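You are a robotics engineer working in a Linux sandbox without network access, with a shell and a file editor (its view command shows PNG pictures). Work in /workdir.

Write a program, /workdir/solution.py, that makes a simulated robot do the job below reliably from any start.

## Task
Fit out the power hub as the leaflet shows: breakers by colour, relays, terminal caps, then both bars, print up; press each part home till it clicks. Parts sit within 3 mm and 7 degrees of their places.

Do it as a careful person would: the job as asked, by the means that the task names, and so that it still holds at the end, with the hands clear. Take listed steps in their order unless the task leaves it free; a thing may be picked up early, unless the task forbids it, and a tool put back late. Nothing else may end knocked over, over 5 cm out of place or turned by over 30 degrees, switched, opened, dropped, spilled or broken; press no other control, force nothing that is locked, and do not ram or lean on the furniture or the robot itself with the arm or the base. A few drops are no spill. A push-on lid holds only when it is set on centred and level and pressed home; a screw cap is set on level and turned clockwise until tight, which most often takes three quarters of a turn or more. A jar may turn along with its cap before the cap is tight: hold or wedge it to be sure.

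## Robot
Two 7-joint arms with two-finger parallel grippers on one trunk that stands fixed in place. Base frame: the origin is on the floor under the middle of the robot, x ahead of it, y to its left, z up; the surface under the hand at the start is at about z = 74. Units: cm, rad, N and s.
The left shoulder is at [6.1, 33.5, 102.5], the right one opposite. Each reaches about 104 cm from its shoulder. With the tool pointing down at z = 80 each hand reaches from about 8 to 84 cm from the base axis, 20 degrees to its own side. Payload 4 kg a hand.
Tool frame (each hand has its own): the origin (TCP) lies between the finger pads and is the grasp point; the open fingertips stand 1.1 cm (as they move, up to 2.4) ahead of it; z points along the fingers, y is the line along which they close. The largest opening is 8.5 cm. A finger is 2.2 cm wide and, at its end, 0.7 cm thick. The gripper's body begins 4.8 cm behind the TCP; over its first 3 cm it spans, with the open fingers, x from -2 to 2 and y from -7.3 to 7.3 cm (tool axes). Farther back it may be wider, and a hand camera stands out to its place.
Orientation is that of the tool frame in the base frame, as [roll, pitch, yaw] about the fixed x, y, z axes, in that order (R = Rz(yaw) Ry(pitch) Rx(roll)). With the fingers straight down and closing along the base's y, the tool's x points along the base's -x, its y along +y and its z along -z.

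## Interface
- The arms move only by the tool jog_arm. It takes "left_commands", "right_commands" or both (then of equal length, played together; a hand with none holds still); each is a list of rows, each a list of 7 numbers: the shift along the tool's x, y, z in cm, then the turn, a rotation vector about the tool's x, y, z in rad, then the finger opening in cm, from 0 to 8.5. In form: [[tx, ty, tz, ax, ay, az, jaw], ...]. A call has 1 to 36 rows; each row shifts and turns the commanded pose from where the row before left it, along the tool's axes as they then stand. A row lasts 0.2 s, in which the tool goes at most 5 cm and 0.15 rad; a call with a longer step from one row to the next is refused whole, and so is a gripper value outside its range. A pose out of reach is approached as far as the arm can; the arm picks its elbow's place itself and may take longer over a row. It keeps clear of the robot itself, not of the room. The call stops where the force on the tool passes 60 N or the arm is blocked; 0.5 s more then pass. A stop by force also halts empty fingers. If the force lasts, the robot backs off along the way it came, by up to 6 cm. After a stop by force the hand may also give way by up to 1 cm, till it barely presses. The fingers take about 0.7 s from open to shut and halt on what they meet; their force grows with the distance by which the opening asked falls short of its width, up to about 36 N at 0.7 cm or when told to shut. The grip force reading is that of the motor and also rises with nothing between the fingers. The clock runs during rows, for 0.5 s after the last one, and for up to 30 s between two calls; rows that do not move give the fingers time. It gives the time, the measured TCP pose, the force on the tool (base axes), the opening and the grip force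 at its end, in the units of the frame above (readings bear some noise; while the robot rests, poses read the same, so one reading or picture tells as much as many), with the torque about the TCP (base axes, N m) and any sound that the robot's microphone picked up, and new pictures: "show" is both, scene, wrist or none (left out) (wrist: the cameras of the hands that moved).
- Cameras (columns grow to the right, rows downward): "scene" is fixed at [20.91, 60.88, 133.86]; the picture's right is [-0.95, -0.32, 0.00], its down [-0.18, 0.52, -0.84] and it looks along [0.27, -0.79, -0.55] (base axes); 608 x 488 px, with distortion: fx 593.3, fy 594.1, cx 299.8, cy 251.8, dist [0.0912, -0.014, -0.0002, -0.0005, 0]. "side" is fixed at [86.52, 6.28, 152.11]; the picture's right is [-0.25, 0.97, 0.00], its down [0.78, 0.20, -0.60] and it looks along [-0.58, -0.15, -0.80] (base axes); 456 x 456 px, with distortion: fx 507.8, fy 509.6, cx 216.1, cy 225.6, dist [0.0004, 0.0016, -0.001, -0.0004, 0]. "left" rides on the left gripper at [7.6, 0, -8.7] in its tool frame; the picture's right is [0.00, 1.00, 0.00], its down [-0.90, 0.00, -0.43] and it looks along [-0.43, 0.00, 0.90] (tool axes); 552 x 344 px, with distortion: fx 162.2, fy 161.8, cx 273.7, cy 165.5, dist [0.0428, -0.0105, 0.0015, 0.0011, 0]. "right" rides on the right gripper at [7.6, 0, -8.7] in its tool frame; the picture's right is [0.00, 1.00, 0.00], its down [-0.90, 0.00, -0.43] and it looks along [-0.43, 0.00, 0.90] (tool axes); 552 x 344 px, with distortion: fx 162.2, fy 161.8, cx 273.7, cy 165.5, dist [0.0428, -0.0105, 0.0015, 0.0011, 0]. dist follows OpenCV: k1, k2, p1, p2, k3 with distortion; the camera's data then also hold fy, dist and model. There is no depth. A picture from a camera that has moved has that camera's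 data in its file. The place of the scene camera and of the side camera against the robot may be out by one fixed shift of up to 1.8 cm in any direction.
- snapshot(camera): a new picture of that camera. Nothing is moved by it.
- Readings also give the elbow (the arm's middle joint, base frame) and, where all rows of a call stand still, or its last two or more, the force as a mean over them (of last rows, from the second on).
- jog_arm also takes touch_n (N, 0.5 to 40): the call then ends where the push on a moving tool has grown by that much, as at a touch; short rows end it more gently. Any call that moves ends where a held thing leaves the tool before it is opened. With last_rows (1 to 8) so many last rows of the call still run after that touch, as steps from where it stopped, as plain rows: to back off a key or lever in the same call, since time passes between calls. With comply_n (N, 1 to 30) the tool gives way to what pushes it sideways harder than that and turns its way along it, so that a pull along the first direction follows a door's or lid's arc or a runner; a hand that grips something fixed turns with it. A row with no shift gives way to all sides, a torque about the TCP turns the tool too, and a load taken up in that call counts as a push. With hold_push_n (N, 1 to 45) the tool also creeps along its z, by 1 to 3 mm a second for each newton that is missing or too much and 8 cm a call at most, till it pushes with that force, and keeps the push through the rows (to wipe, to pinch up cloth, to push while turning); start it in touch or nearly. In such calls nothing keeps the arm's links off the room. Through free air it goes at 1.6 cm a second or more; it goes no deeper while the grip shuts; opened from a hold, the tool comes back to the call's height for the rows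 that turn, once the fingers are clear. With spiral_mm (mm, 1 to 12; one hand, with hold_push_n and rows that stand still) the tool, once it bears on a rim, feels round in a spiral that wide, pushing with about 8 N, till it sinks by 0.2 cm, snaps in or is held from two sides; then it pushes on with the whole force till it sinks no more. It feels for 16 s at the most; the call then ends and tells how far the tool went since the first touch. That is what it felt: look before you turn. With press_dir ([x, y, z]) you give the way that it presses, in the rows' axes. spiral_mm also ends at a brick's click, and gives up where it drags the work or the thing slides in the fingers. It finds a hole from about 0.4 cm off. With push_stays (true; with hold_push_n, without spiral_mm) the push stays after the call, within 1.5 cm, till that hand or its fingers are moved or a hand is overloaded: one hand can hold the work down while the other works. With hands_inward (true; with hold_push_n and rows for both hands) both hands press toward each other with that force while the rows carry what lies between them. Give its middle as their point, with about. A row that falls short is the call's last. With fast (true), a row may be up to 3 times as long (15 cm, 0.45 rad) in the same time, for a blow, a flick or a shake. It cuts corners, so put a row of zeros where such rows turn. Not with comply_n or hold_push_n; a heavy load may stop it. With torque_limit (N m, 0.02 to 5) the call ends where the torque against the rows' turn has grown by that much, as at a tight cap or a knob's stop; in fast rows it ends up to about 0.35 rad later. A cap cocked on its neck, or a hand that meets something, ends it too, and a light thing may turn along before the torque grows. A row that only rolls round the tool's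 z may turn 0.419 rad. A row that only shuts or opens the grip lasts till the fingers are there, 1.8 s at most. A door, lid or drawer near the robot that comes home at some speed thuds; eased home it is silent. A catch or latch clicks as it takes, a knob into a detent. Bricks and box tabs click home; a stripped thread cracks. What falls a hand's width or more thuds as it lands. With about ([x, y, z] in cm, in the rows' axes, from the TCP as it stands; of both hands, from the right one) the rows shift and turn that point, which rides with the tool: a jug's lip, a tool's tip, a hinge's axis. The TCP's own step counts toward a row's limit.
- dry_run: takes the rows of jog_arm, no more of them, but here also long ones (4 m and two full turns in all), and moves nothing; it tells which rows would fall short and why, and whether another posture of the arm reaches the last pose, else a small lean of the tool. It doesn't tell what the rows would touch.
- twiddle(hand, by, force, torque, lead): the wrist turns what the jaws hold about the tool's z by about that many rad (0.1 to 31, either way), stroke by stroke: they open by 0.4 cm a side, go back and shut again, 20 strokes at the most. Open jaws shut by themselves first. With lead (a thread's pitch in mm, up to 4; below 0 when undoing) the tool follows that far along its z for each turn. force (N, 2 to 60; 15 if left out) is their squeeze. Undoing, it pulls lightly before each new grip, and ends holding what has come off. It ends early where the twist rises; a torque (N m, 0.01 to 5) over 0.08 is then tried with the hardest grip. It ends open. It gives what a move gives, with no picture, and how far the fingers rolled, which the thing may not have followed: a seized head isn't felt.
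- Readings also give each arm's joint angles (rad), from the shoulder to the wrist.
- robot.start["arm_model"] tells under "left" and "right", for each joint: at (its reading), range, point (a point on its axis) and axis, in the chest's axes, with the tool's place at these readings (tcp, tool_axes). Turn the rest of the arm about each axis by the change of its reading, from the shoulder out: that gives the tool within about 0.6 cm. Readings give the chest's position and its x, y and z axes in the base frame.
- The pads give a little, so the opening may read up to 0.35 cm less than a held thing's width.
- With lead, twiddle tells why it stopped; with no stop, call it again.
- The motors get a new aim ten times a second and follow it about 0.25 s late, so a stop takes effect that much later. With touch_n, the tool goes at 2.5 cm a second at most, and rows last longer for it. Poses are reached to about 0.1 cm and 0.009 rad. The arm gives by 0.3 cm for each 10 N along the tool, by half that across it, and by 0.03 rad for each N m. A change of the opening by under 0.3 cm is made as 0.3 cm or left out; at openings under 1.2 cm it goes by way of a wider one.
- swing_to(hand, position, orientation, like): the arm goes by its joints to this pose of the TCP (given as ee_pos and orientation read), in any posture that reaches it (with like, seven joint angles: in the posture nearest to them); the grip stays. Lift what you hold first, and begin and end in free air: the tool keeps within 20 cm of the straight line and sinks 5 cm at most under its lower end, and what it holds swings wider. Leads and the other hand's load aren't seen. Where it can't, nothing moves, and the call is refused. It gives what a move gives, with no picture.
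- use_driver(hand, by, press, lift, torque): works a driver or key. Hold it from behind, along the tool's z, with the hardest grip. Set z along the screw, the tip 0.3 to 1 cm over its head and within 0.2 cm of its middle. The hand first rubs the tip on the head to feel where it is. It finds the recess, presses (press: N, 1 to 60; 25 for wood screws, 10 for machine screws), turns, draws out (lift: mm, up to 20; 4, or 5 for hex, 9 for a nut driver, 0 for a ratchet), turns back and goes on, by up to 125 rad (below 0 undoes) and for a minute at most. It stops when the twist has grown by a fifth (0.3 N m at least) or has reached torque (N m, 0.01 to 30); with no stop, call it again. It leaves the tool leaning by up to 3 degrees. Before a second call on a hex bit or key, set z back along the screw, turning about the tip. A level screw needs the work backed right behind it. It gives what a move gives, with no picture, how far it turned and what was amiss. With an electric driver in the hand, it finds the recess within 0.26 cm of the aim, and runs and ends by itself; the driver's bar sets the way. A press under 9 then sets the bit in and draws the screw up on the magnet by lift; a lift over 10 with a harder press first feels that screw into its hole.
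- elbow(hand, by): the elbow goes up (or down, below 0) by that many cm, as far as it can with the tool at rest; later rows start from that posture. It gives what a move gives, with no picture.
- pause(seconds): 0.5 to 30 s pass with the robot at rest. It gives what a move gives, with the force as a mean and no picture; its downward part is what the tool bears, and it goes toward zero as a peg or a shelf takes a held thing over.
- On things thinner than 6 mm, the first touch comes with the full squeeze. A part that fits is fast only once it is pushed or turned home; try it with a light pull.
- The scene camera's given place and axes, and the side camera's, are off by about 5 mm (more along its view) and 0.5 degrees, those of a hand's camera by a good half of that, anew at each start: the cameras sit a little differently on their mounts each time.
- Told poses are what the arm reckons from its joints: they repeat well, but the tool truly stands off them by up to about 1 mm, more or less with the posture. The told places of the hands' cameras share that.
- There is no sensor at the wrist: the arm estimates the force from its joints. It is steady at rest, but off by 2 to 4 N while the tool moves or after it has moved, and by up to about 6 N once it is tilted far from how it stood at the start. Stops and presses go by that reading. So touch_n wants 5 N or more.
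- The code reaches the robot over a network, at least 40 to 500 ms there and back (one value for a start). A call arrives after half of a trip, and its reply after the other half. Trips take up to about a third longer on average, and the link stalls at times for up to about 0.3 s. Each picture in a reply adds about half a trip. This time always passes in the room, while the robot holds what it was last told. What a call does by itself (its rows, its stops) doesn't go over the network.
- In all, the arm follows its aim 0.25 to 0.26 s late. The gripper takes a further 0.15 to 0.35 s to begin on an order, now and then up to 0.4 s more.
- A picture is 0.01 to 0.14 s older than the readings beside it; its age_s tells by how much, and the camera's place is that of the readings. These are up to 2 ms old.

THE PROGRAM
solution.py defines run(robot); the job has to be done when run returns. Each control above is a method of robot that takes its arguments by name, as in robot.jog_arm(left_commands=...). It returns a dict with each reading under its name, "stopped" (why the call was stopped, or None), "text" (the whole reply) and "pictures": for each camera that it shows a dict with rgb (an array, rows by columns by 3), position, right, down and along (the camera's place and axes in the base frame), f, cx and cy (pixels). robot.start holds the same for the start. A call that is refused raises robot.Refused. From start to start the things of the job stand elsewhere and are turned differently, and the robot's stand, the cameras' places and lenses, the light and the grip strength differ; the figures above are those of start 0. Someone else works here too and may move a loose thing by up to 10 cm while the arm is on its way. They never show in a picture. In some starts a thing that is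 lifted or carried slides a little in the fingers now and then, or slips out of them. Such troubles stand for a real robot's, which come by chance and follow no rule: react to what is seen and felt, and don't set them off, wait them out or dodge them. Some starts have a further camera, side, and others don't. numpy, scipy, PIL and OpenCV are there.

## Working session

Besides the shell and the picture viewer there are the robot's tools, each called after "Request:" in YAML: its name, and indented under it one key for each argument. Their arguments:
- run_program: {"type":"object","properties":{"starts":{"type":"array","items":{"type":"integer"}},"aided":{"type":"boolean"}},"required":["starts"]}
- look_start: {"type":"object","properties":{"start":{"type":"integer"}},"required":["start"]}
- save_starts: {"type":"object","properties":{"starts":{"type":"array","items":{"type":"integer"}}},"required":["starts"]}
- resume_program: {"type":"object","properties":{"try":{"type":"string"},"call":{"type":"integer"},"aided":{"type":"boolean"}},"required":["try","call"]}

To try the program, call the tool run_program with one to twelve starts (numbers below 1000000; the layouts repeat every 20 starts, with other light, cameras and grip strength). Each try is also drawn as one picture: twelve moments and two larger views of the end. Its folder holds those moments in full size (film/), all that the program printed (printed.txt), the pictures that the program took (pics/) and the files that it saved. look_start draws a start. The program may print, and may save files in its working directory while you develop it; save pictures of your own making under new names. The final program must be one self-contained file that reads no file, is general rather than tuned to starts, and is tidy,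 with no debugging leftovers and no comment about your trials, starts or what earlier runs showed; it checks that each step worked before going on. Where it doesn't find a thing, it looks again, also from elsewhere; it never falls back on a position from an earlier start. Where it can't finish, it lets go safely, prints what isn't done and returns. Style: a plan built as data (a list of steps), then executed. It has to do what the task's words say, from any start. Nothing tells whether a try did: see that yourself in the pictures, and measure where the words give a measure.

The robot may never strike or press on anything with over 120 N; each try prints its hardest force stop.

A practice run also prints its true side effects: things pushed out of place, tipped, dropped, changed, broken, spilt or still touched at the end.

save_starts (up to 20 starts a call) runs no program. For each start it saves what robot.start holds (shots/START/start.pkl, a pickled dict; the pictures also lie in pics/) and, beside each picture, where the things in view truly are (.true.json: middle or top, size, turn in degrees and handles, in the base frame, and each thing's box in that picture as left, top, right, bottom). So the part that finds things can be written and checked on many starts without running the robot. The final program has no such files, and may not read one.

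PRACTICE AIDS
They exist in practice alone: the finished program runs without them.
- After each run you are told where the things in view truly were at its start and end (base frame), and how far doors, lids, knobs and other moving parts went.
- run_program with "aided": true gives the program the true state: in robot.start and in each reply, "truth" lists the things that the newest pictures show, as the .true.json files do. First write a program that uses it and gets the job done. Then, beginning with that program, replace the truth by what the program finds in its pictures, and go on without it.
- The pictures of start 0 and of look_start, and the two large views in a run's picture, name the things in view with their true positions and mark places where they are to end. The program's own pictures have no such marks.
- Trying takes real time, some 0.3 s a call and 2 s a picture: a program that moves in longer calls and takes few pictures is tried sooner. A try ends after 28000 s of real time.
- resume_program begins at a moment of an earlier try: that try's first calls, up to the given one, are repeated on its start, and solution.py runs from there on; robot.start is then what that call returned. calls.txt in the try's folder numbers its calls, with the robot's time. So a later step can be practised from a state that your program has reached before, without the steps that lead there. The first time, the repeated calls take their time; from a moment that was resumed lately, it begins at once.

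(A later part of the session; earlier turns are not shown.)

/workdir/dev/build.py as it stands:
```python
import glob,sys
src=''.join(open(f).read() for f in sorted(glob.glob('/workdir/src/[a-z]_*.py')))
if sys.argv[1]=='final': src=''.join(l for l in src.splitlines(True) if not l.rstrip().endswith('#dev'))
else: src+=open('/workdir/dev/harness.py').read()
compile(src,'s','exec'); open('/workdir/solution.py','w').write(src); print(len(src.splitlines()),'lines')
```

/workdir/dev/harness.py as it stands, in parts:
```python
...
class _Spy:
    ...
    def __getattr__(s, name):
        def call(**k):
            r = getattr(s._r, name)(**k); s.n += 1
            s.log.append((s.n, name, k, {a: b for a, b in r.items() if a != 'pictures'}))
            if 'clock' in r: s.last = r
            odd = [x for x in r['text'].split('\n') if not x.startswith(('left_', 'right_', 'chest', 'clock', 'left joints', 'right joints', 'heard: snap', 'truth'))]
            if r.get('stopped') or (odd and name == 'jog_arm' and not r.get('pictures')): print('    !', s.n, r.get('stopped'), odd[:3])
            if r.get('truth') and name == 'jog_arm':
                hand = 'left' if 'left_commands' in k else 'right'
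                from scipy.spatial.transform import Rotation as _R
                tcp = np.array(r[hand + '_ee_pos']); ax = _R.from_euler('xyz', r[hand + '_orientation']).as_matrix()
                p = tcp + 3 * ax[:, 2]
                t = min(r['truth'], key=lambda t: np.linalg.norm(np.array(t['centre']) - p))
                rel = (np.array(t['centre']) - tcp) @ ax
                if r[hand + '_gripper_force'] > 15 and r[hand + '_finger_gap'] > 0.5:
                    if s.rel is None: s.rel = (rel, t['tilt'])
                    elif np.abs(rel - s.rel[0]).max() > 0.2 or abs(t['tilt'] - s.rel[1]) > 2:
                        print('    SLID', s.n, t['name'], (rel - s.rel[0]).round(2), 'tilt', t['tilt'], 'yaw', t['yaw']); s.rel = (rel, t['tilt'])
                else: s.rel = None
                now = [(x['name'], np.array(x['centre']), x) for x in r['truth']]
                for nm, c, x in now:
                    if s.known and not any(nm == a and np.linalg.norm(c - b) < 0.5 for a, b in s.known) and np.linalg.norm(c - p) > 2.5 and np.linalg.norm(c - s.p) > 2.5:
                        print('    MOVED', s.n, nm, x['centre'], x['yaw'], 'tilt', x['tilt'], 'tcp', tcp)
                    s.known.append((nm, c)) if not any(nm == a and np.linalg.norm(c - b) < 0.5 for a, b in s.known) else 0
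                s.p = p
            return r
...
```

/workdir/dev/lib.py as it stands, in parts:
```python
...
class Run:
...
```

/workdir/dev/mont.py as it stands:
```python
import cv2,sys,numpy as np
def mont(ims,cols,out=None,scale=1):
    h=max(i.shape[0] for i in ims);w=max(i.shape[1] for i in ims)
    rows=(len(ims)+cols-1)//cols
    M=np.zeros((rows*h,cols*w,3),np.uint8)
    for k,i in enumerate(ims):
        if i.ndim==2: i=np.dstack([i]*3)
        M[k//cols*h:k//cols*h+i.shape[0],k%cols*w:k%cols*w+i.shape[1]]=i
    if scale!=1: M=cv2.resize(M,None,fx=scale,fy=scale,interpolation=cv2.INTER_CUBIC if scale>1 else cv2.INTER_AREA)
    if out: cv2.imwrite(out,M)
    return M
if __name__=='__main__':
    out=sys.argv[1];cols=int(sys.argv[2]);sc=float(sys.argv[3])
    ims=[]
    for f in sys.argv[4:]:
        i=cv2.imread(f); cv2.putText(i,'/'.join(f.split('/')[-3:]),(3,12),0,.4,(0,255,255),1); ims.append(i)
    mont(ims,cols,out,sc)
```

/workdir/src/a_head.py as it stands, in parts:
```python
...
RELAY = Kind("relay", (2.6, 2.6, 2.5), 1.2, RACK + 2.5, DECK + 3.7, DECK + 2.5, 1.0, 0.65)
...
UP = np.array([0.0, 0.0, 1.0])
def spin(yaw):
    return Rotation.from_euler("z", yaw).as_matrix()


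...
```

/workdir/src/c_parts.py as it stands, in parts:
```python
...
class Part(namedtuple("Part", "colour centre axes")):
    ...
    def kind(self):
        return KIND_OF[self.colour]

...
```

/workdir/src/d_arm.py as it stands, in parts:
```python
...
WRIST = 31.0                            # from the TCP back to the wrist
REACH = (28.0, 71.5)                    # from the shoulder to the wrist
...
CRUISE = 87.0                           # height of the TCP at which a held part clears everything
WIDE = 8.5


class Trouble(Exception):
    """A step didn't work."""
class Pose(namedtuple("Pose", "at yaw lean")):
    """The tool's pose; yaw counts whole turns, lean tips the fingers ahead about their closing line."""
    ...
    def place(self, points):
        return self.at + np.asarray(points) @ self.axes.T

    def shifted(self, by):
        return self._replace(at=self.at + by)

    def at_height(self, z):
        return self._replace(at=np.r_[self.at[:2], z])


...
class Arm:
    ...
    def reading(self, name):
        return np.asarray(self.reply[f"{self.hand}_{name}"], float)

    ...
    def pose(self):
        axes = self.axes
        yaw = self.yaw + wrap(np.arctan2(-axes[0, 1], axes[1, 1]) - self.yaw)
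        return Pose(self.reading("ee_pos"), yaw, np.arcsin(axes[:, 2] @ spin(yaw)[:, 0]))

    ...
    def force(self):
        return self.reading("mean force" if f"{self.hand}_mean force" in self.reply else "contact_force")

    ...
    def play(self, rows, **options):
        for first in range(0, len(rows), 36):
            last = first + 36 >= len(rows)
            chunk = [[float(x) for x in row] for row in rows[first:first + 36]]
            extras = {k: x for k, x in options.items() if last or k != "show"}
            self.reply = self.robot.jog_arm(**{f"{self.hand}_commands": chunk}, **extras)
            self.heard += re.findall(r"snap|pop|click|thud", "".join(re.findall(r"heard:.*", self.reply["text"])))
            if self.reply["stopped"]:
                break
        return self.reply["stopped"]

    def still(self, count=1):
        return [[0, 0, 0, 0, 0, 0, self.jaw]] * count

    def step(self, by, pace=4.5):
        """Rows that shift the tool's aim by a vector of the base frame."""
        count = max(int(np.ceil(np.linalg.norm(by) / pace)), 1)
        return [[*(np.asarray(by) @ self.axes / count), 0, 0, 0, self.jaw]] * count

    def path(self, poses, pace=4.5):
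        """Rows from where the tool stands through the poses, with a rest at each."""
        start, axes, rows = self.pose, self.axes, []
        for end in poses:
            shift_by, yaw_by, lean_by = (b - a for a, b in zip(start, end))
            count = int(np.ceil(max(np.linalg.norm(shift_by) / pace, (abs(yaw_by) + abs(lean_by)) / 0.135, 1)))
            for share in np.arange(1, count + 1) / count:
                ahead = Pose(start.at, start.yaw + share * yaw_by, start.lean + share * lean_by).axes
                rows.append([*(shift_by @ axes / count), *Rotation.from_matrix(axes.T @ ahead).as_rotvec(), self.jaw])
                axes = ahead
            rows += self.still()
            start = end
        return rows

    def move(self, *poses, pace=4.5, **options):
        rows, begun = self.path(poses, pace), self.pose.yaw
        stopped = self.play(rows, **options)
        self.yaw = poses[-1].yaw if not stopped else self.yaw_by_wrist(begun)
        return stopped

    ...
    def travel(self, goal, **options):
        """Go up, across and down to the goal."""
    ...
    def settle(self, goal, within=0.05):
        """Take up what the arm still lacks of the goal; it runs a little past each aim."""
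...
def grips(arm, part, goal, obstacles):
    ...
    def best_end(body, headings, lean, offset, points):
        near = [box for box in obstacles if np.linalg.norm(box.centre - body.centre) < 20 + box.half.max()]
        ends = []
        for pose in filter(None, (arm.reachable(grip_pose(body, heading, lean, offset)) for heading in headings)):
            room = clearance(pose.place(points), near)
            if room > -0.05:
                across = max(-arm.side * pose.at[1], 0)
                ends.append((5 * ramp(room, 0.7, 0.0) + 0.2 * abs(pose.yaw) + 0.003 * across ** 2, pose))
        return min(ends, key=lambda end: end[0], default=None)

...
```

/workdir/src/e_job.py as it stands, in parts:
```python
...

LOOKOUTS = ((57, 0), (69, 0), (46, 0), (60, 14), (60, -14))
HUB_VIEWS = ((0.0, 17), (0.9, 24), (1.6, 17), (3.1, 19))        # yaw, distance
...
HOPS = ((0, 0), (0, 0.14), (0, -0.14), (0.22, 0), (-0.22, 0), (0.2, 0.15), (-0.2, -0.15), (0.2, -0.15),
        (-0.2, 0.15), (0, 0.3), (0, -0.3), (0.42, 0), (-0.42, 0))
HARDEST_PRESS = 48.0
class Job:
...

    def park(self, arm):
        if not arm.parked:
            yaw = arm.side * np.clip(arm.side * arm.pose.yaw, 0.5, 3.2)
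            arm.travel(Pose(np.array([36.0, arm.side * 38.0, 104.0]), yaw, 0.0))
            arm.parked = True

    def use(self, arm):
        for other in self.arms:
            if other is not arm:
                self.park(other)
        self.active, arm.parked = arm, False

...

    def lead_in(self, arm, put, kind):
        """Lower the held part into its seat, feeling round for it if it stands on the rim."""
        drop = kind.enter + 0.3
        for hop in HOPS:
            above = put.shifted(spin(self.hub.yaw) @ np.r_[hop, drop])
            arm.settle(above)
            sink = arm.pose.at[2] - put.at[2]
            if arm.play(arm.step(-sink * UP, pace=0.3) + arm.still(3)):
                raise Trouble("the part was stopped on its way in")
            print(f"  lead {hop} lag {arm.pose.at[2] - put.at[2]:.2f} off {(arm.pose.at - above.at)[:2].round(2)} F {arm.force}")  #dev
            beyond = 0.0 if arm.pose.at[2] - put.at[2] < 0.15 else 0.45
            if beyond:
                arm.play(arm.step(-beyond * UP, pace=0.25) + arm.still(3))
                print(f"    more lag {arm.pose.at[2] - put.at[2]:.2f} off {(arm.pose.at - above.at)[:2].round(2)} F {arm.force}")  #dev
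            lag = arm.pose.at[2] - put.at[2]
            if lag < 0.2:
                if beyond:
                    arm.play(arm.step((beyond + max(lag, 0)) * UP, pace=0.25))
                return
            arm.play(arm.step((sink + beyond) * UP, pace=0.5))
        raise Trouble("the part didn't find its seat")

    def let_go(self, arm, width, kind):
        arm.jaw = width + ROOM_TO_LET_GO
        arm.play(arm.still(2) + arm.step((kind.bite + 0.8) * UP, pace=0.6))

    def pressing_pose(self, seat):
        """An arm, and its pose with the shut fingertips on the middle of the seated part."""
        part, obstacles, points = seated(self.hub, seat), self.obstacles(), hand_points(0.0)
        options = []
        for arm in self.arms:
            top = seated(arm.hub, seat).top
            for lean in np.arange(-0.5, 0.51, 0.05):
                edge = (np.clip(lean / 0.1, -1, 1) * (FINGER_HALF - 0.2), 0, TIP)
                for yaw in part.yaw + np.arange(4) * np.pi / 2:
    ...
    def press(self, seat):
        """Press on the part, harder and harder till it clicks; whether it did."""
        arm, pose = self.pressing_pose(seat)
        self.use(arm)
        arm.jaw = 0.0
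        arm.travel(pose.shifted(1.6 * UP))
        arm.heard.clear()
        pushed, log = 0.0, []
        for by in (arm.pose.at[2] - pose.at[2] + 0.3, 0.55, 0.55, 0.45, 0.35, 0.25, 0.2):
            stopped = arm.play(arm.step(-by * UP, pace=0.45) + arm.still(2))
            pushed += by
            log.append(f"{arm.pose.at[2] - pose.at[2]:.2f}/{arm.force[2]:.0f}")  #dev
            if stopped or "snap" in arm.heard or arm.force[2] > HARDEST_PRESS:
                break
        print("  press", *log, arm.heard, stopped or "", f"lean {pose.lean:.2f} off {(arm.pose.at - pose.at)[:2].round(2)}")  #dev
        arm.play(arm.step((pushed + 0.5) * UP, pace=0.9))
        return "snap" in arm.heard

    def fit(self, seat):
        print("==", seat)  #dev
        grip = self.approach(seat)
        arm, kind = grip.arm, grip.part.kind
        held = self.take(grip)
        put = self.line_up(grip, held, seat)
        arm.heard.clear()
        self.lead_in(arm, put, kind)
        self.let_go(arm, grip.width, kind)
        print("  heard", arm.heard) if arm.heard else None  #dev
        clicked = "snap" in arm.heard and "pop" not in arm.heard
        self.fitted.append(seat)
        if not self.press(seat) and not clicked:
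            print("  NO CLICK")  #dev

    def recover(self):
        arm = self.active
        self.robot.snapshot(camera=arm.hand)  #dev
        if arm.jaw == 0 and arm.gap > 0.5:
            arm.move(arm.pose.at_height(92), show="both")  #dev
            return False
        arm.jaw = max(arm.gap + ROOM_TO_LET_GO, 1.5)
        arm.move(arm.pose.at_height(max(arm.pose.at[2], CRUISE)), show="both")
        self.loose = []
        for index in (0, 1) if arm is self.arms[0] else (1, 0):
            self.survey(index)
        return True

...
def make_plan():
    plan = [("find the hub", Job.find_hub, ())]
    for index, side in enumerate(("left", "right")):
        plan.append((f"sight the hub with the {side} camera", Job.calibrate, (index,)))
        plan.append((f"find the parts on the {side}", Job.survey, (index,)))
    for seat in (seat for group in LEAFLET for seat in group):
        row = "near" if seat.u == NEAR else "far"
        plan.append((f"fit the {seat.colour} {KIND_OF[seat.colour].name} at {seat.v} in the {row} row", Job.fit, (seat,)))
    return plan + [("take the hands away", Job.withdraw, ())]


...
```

```bash
cd /workdir/dev; cat > t10.py <<'E'
from lib import *
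R=Run(sys.argv[1])
for n in range(int(sys.argv[2]),int(sys.argv[3])+1):
    name,k,r=R.L[n]
    if name!='jog_arm': print(n,name); continue
    h='left' if 'left_commands' in k else 'right'; tcp=np.array(r[h+'_ee_pos']); ax=Rotation.from_euler('xyz',r[h+'_orientation']).as_matrix()
    T=[t for t in r.get('truth',[]) if len(sys.argv)<5 or sys.argv[4] in t['name']]
    t=min(T,key=lambda t:np.linalg.norm(np.array(t['centre'])-tcp-3*ax[:,2])) if T else None
    print(n,r['clock'],h[0],len(k[h+'_commands']),tcp,'gap',r[h+'_finger_gap'],'F',r[h+'_contact_force'],t and (t['name'],t['centre'],t['yaw'],t['tilt'],((np.array(t['centre'])-tcp)@ax).round(2).tolist()),r['stopped'] or '',re.findall('heard:.*',r['text']) or '')
E
python3 t10.py ../runs/010_start1 143 150; python3 t10.py ../runs/010_start15 264 276 bar; python3 t10.py ../runs/010_start1 1 1; cat ../runs/010_start1/log.txt | head -12 | cut -c1-900
```

```text
143 276.3 r 2 [ 49.97 -19.92  79.48] gap 1.89 F [0.5, 1.2, 1.5] ('orange breaker', [50.1, -19.9, 76.4], 6.0, 0, [-0.0, 0.15, 3.08])  
144 277.9 r 2 [ 49.97 -19.92  79.49] gap 0.89 F [0.6, 1.2, 2.1] ('orange breaker', [50.0, -19.9, 76.4], 6.0, 1, [0.01, 0.05, 3.09])  
145 279.2 r 4 [ 49.95 -19.92  81.51] gap 0.89 F [0.0, 0.1, -1.0] ('orange breaker', [50.0, -19.9, 78.4], 6.0, 1, [-0.0, 0.03, 3.11])  
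146 283.2 r 17 [55.45 -7.16 82.96] gap 0.89 F [-0.7, 1.4, 0.8] ('orange breaker', [55.5, -7.1, 79.6], 90.0, 0, [-0.06, 0.07, 3.36])  
147 284.2 r 2 [55.49 -7.13 82.3 ] gap 0.89 F [0.0, 1.4, 1.6] ('orange breaker', [55.6, -7.1, 79.0], 90.0, 0, [-0.12, 0.04, 3.3])  
148 285.2 r 2 [55.49 -7.14 82.31] gap 0.89 F [0.6, 1.0, 1.4] ('orange breaker', [55.6, -7.1, 79.0], 90.0, 0, [-0.12, 0.04, 3.31])  
149 287.1 r 7 [55.51 -7.18 81.4 ] gap 0.89 F [0.5, 1.1, 1.6] ('orange breaker', [55.5, -7.2, 78.1], 90.0, 0, [0.0, -0.01, 3.3])  
150 289.1 r 5 [55.53 -7.19 83.24] gap 1.37 F [1.1, 0.3, -1.3] ('orange breaker', [55.5, -7.2, 77.8], 90.0, 0, [0.02, -0.0, 5.44])  
264 498.4 l 2 [42.65 12.53 78.91] gap 2.61 F [0.8, -0.8, -2.3] ('retaining bar', [43.3, 9.6, 74.8], -80.0, 25, [3.0, -0.13, 4.11])  
265 500.1 l 5 [42.47 12.56 76.56] gap 2.61 F [0.5, -0.8, -1.4] ('retaining bar', [43.3, 9.6, 74.8], -80.0, 25, [3.06, -0.3, 1.76])  
266 501.1 l 2 [42.62 12.57 76.6 ] gap 2.61 F [0.7, -0.6, -0.7] ('retaining bar', [43.3, 9.6, 74.8], -80.0, 25, [3.04, -0.14, 1.81])  
267 502.4 l 2 [42.65 12.58 76.61] gap 1.83 F [0.7, -0.5, -0.4] ('retaining bar', [43.2, 9.6, 74.8], -80.0, 23, [3.04, -0.03, 1.8])  
268 503.8 l 4 [42.63 12.58 78.66] gap 1.83 F [0.7, 0.2, -3.2] ('retaining bar', [43.2, 9.6, 76.8], -80.0, 23, [3.04, -0.05, 1.85])  
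269 506.2 l 9 [49.57  3.26 83.94] gap 1.83 F [-2.9, -1.1, -2.1] ('retaining bar', [49.6, 0.2, 82.1], -90.0, 23, [3.06, -0.03, 1.84])  
270 507.3 l 2 [49.52  3.34 83.39] gap 1.83 F [-2.1, -1.7, -3.0] ('retaining bar', [49.5, 0.3, 81.6], -90.0, 23, [3.01, 0.02, 1.83])  
271 508.2 l 2 [49.45  3.4  83.28] gap 1.83 F [-1.9, -1.6, -2.2] ('retaining bar', [49.5, 0.3, 81.5], -90.0, 23, [3.07, -0.05, 1.82])  
272 510.2 l 7 [49.38  3.34 82.21] gap 1.83 F [-1.5, -2.2, -0.9] ('retaining bar', [49.4, 0.2, 80.4], -90.0, 21, [3.11, -0.02, 1.85])  
273 512.2 l 5 [49.44  3.4  83.85] gap 2.07 F [-0.8, -0.2, -3.0] ('retaining bar', [49.5, 0.2, 80.1], -90.0, 0, [3.17, -0.04, 3.78])  
274 514.1 l 6 [49.42  0.27 84.44] gap 0.0 F [1.0, -0.5, -1.7] ('retaining bar', [49.5, 0.2, 80.1], -90.0, 0, [0.05, -0.08, 4.34])  
275 516.1 l 7 [49.46  0.19 82.98] gap 0.0 F [-1.7, -0.1, 5.2] ('retaining bar', [49.5, 0.2, 80.1], -90.0, 0, [-0.02, -0.04, 2.88])  
276 517.5 l 4 [49.43  0.2  82.86] gap 0.0 F [-3.3, 1.5, 11.7] ('retaining bar', [49.5, 0.2, 80.0], -90.0, 0, [-0.01, -0.06, 2.86])  ['heard: snap']
1 1.8 r 6 [ 35.95 -38.06 103.95] gap 8.51 F [0.0, 1.9, 0.9] ('green breaker', [34.4, -21.7, 76.4], 7.0, 0, [9.16, 13.51, 27.62])  
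hub [52.63 -0.93  0.  ] 28
  close [52.57 -0.95  0.  ] 28
cal left [-0.014  0.039 -0.058 -0.005  0.003  0.001] [ 5.2477e+01 -1.0420e+00  3.0000e-03] [1.02 1.01 0.96]
loose bla:0.62:30.1,-5.7,-13 blu:0.67:56.0,19.2,68 blu:0.48:55.8,-18.7,11 gre:0.81:43.6,24.7,67 gre:0.53:38.5,-21.5,99 gre:0.44:34.7,-23.0,98 ora:0.89:36.3,28.0,65 ora:0.81:50.8,21.5,64 ora:0.74:47.2,23.1,66 ora:0.56:50.3,-19.8,99 red:0.65:29.7,1.0,-5 whi:0.82:42.2,-1.3,5 whi:0.80:35.2,0.0,172 whi:0.33:67.7,-18.2,4 yel:0.87:39.9,26.4,66 yel:0.57:46.4,-20.4,98 yel:0.56:42.4,-21.0,99
cal right [-0.108 -0.098  0.082  0.002  0.003  0.003] [ 5.24e+01 -9.24e-01  2.00e-03] [1.05 1.01 0.93]
loose bla:0.77:30.0,-5.7,-9 blu:0.71:55.8,-19.2,97 blu:0.67:56.0,19.2,68 gre:0.81:43.6,24.7,67 gre:0.77:34.3,-21.7,97 gre:0.70:38.3,-21.3,103 ora:0.89:36.3,28.0,65 ora:0.83:50.2,-19.8,96 ora:0.81:50.8,21.5,64 ora:0.74:47.2,23.1,66 ora:0.25:35.6,25.9,80 red:0.65:29.7,1.0,-5 whi:0.82:42.1,-1.3,5 whi:0.81:35.1,0.2,172 whi:0.37:65.6,13.3,4 whi:0.33:67.7,-18.2,4 yel:0.87:39.9,26.4,66 yel:0.86:42.3,-20.8,96 yel:0.82:46.3,-20.3,98
== Seat(colour='orange', u=-3.0, v=1.0)
  look left 0.81 moved [0.07 0.11 0.  ] 1.3 at [50.92 21.58 77.  ] yaw 65.7
  grip gap 0.89 off [0.02 0.04 0.04] F [ 0.4  -0.23  0.2 ] lean -0.0 yaw 1.15>0.00 cost 4.9
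  held 0.66 shift [ 0.02 -0.03  0.01] turn [ 0.     0.002 -0.   ] marks 5/5 [ 0.07 -0.01] -0.001
  lead (0, 0) lag 0.01 off [-0.03  0.03] F [ 0.11  1.26 -0.38]
  press 0.08/7 -0.02/14 ['snap']  lean -0.00 off [-0.08 -0.07]
```

View /workdir/runs/010_start15/film.png

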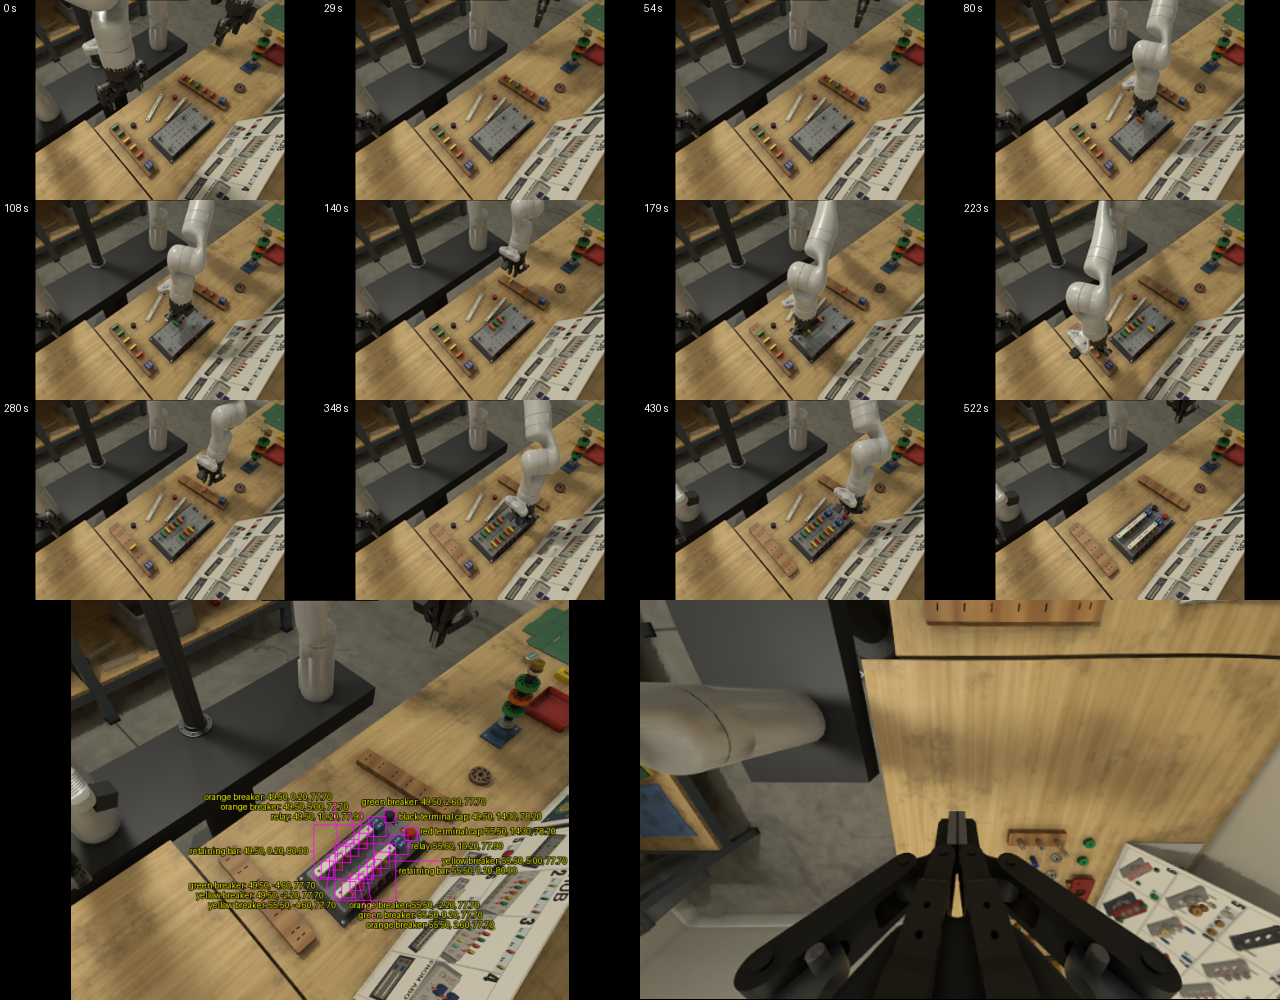

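```bash
cd /workdir; python3 - <<'E'
s=open('src/d_arm.py').read()
a=s.index("    def path("); b=s.index("    def move(")
s=s[:a]+'''    def within_reach(self, pose):
        """The pose, shifted level toward or from the shoulder as far as the arm needs."""
        wrist = pose.place((0, 0, -WRIST)) - self.shoulder
        level = np.linalg.norm(wrist[:2])
        least, most = np.sqrt(np.maximum((np.array(REACH) + (-0.6, 0.6)) ** 2 - wrist[2] ** 2, 1.0))
        return pose.shifted(np.r_[wrist[:2] * (np.clip(level, least, most) / level - 1), 0])

    def path(self, poses, pace=4.5):
        """Rows from where the tool stands through the poses, with a rest at each."""
        start, rows = self.pose, []
        at, axes = start.at, self.axes
        for end in poses:
            shift_by, yaw_by, lean_by = (b - a for a, b in zip(start, end))
            count = int(np.ceil(max(np.linalg.norm(shift_by) / pace, (abs(yaw_by) + abs(lean_by)) / 0.135, 1)))
            for share in np.arange(1, count + 1) / count:
                ahead = Pose(start.at + share * shift_by, start.yaw + share * yaw_by, start.lean + share * lean_by)
                ahead = self.within_reach(ahead) if share < 1 else ahead
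                parts = int(np.linalg.norm(ahead.at - at) // 4.9) + 1
                twist = Rotation.from_matrix(axes.T @ ahead.axes).as_rotvec() / parts
                for k in range(parts):
                    turned = axes @ Rotation.from_rotvec(k * twist).as_matrix()
                    rows.append([*((ahead.at - at) @ turned / parts), *twist, self.jaw])
                at, axes = ahead.at, ahead.axes
            rows += self.still()
            start = end
        return rows

    def swing(self, goal):
        """Go to the goal by the joints, into the posture with the elbow up and out."""
        orientation = Rotation.from_matrix(goal.axes).as_euler("xyz")
        self.reply = self.robot.swing_to(hand=self.hand, position=goal.at.tolist(), orientation=orientation.tolist(),
                                         like=list(ELBOW_OUT))
        self.yaw = goal.yaw

'''+s[b:]
s=s.replace("WIDE = 8.5\n","WIDE = 8.5\nELBOW_OUT = (-0.8, 0.45, -0.9, 1.6, 0.4, 1.4, 2.5)     # joint angles; the two arms mirror each other\n")
s=s.replace("0.003 * across ** 2","0.008 * across ** 2")
s=s.replace("            chunk = [[float(x) for x in row] for row in rows[first:first + 36]]","            chunk = [[*map(float, row[:6]), float(min(row[6], WIDE))] for row in rows[first:first + 36]]")
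open('src/d_arm.py','w').write(s)

s=open('src/e_job.py').read()
a=s.index("    def park("); b=s.index("    def use(")
s=s[:a]+'''    def stand_ready(self):
        for arm in self.arms:
            arm.swing(Pose(PARKED * (1, arm.side, 1), arm.side * 0.5, 0.0))
            print("ready", arm.reading("joint angles"), arm.pose.at)  #dev
            arm.parked = True

    def park(self, arm):
        if not arm.parked:
            arm.travel(Pose(PARKED * (1, arm.side, 1), arm.side * np.clip(arm.side * arm.pose.yaw, 0.5, 3.2), 0.0))
            arm.parked = True

'''+s[b:]
s=s.replace("LOOKOUTS =","PARKED = np.array([42.0, 41.0, 105.0])\nLOOKOUTS =",1)
s=s.replace('plan = [("find the hub", Job.find_hub, ())]','plan = [("stand ready", Job.stand_ready, ()), ("find the hub", Job.find_hub, ())]')
a=s.index("    def lead_in("); b=s.index("    def let_go(")
s=s[:a]+'''    def lead_in(self, arm, put, kind):
        """Lower the held part into its seat, feeling round for it if it stands on the rim."""
        mouth = put.at[2] + kind.enter
        for hop in HOPS:
            above = put.at_height(mouth + 0.3).shifted(spin(self.hub.yaw) @ np.r_[hop, 0])
            arm.settle(above)
            aim, by = mouth - arm.pose.at[2], arm.pose.at[2] - put.at[2]
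            while by:
                if arm.play(arm.step(-by * UP, pace=0.3) + arm.still(3)):
                    raise Trouble("the part was stopped on its way in")
                aim, depth = aim + by, mouth - arm.pose.at[2]
                print(f"  lead {hop} aim {aim:.2f} depth {depth:.2f} off {(arm.pose.at - above.at)[:2].round(2)} F {arm.force}")  #dev
                if depth > kind.enter - 0.15:
                    if aim > kind.enter + 0.1 and "snap" not in arm.heard:
                        arm.play(arm.step((aim - kind.enter) * UP, pace=0.25))
                    return
                by = 0.45 if aim - depth < (1.4 if depth > 0.2 else 0.75) else 0.0
            arm.play(arm.step((aim + 0.3) * UP, pace=0.5))
        raise Trouble("the part didn't find its seat")

    def bear_down(self, arm, home):
        """Push down, harder and harder till the part clicks, and ease off; home is the TCP's height then."""
        aim = arm.pose.at[2]
        log = []  #dev
        for beyond in (0.3, 0.85, 1.4, 1.85, 2.2, 2.45, 2.65):
            stopped = arm.play(arm.step((home - beyond - aim) * UP, pace=0.45) + arm.still(2))
            aim = home - beyond
            log.append(f"{arm.pose.at[2] - home:.2f}/{arm.force[2]:.0f}")  #dev
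            if stopped or "snap" in arm.heard or arm.force[2] > HARDEST_PRESS or arm.pose.at[2] < home - 0.45:
                break
        print("  press", *log, arm.heard, stopped or "", f"lean {arm.pose.lean:.2f}")  #dev
        return [] if stopped else arm.step((arm.pose.at[2] - aim) * UP, pace=0.9)

'''+s[b:]
a=s.index("        pushed, log = 0.0, []"); b=s.index('        return "snap" in arm.heard')
s=s[:a]+'''        ease_off = self.bear_down(arm, pose.at[2])
        arm.play(ease_off + arm.step(1.5 * UP))
'''+s[b:]
s=s.replace('''        self.let_go(arm, grip.width, kind)
''','''        if kind is RELAY and "snap" not in arm.heard:
            arm.play(self.bear_down(arm, put.at[2] + kind.enter - kind.mouth + kind.home) + arm.still())
        self.let_go(arm, grip.width, kind)
''')
s=s.replace("if not self.press(seat) and not clicked:","if not clicked and not self.press(seat):")
s=s.replace('print("  heard", arm.heard) if arm.heard else None  #dev','print("  heard", arm.heard) if "pop" in arm.heard else None  #dev')
s=s.replace("        if arm.jaw == 0 and arm.gap > 0.5:","        print('recover', arm.jaw, arm.gap)  #dev\n        if arm.jaw == 0 and arm.gap > 0.5:")
open('src/e_job.py','w').write(s)
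s=open('dev/harness.py').read()
s=s.replace("t = min(r['truth'], key=lambda t: np.linalg.norm(np.array(t['centre']) - p))","t = min(r['truth'], key=lambda t: np.linalg.norm(np.array(t['centre']) - p) - 3 * ('bar' in t['name'] and abs(r[hand + '_finger_gap'] - 1.7) < 0.3))")
s=s.replace("np.abs(rel - s.rel[0]).max() > 0.2","np.abs(rel - s.rel[0]).max() > 0.17").replace("and np.linalg.norm(c - p) > 2.5 and np.linalg.norm(c - s.p) > 2.5","and not (s.rel is not None and x is t) and np.linalg.norm(c - s.p) > 2.5")
open('dev/harness.py','w').write(s)
E
python3 dev/build.py dev
```

```text
1173 lines
```

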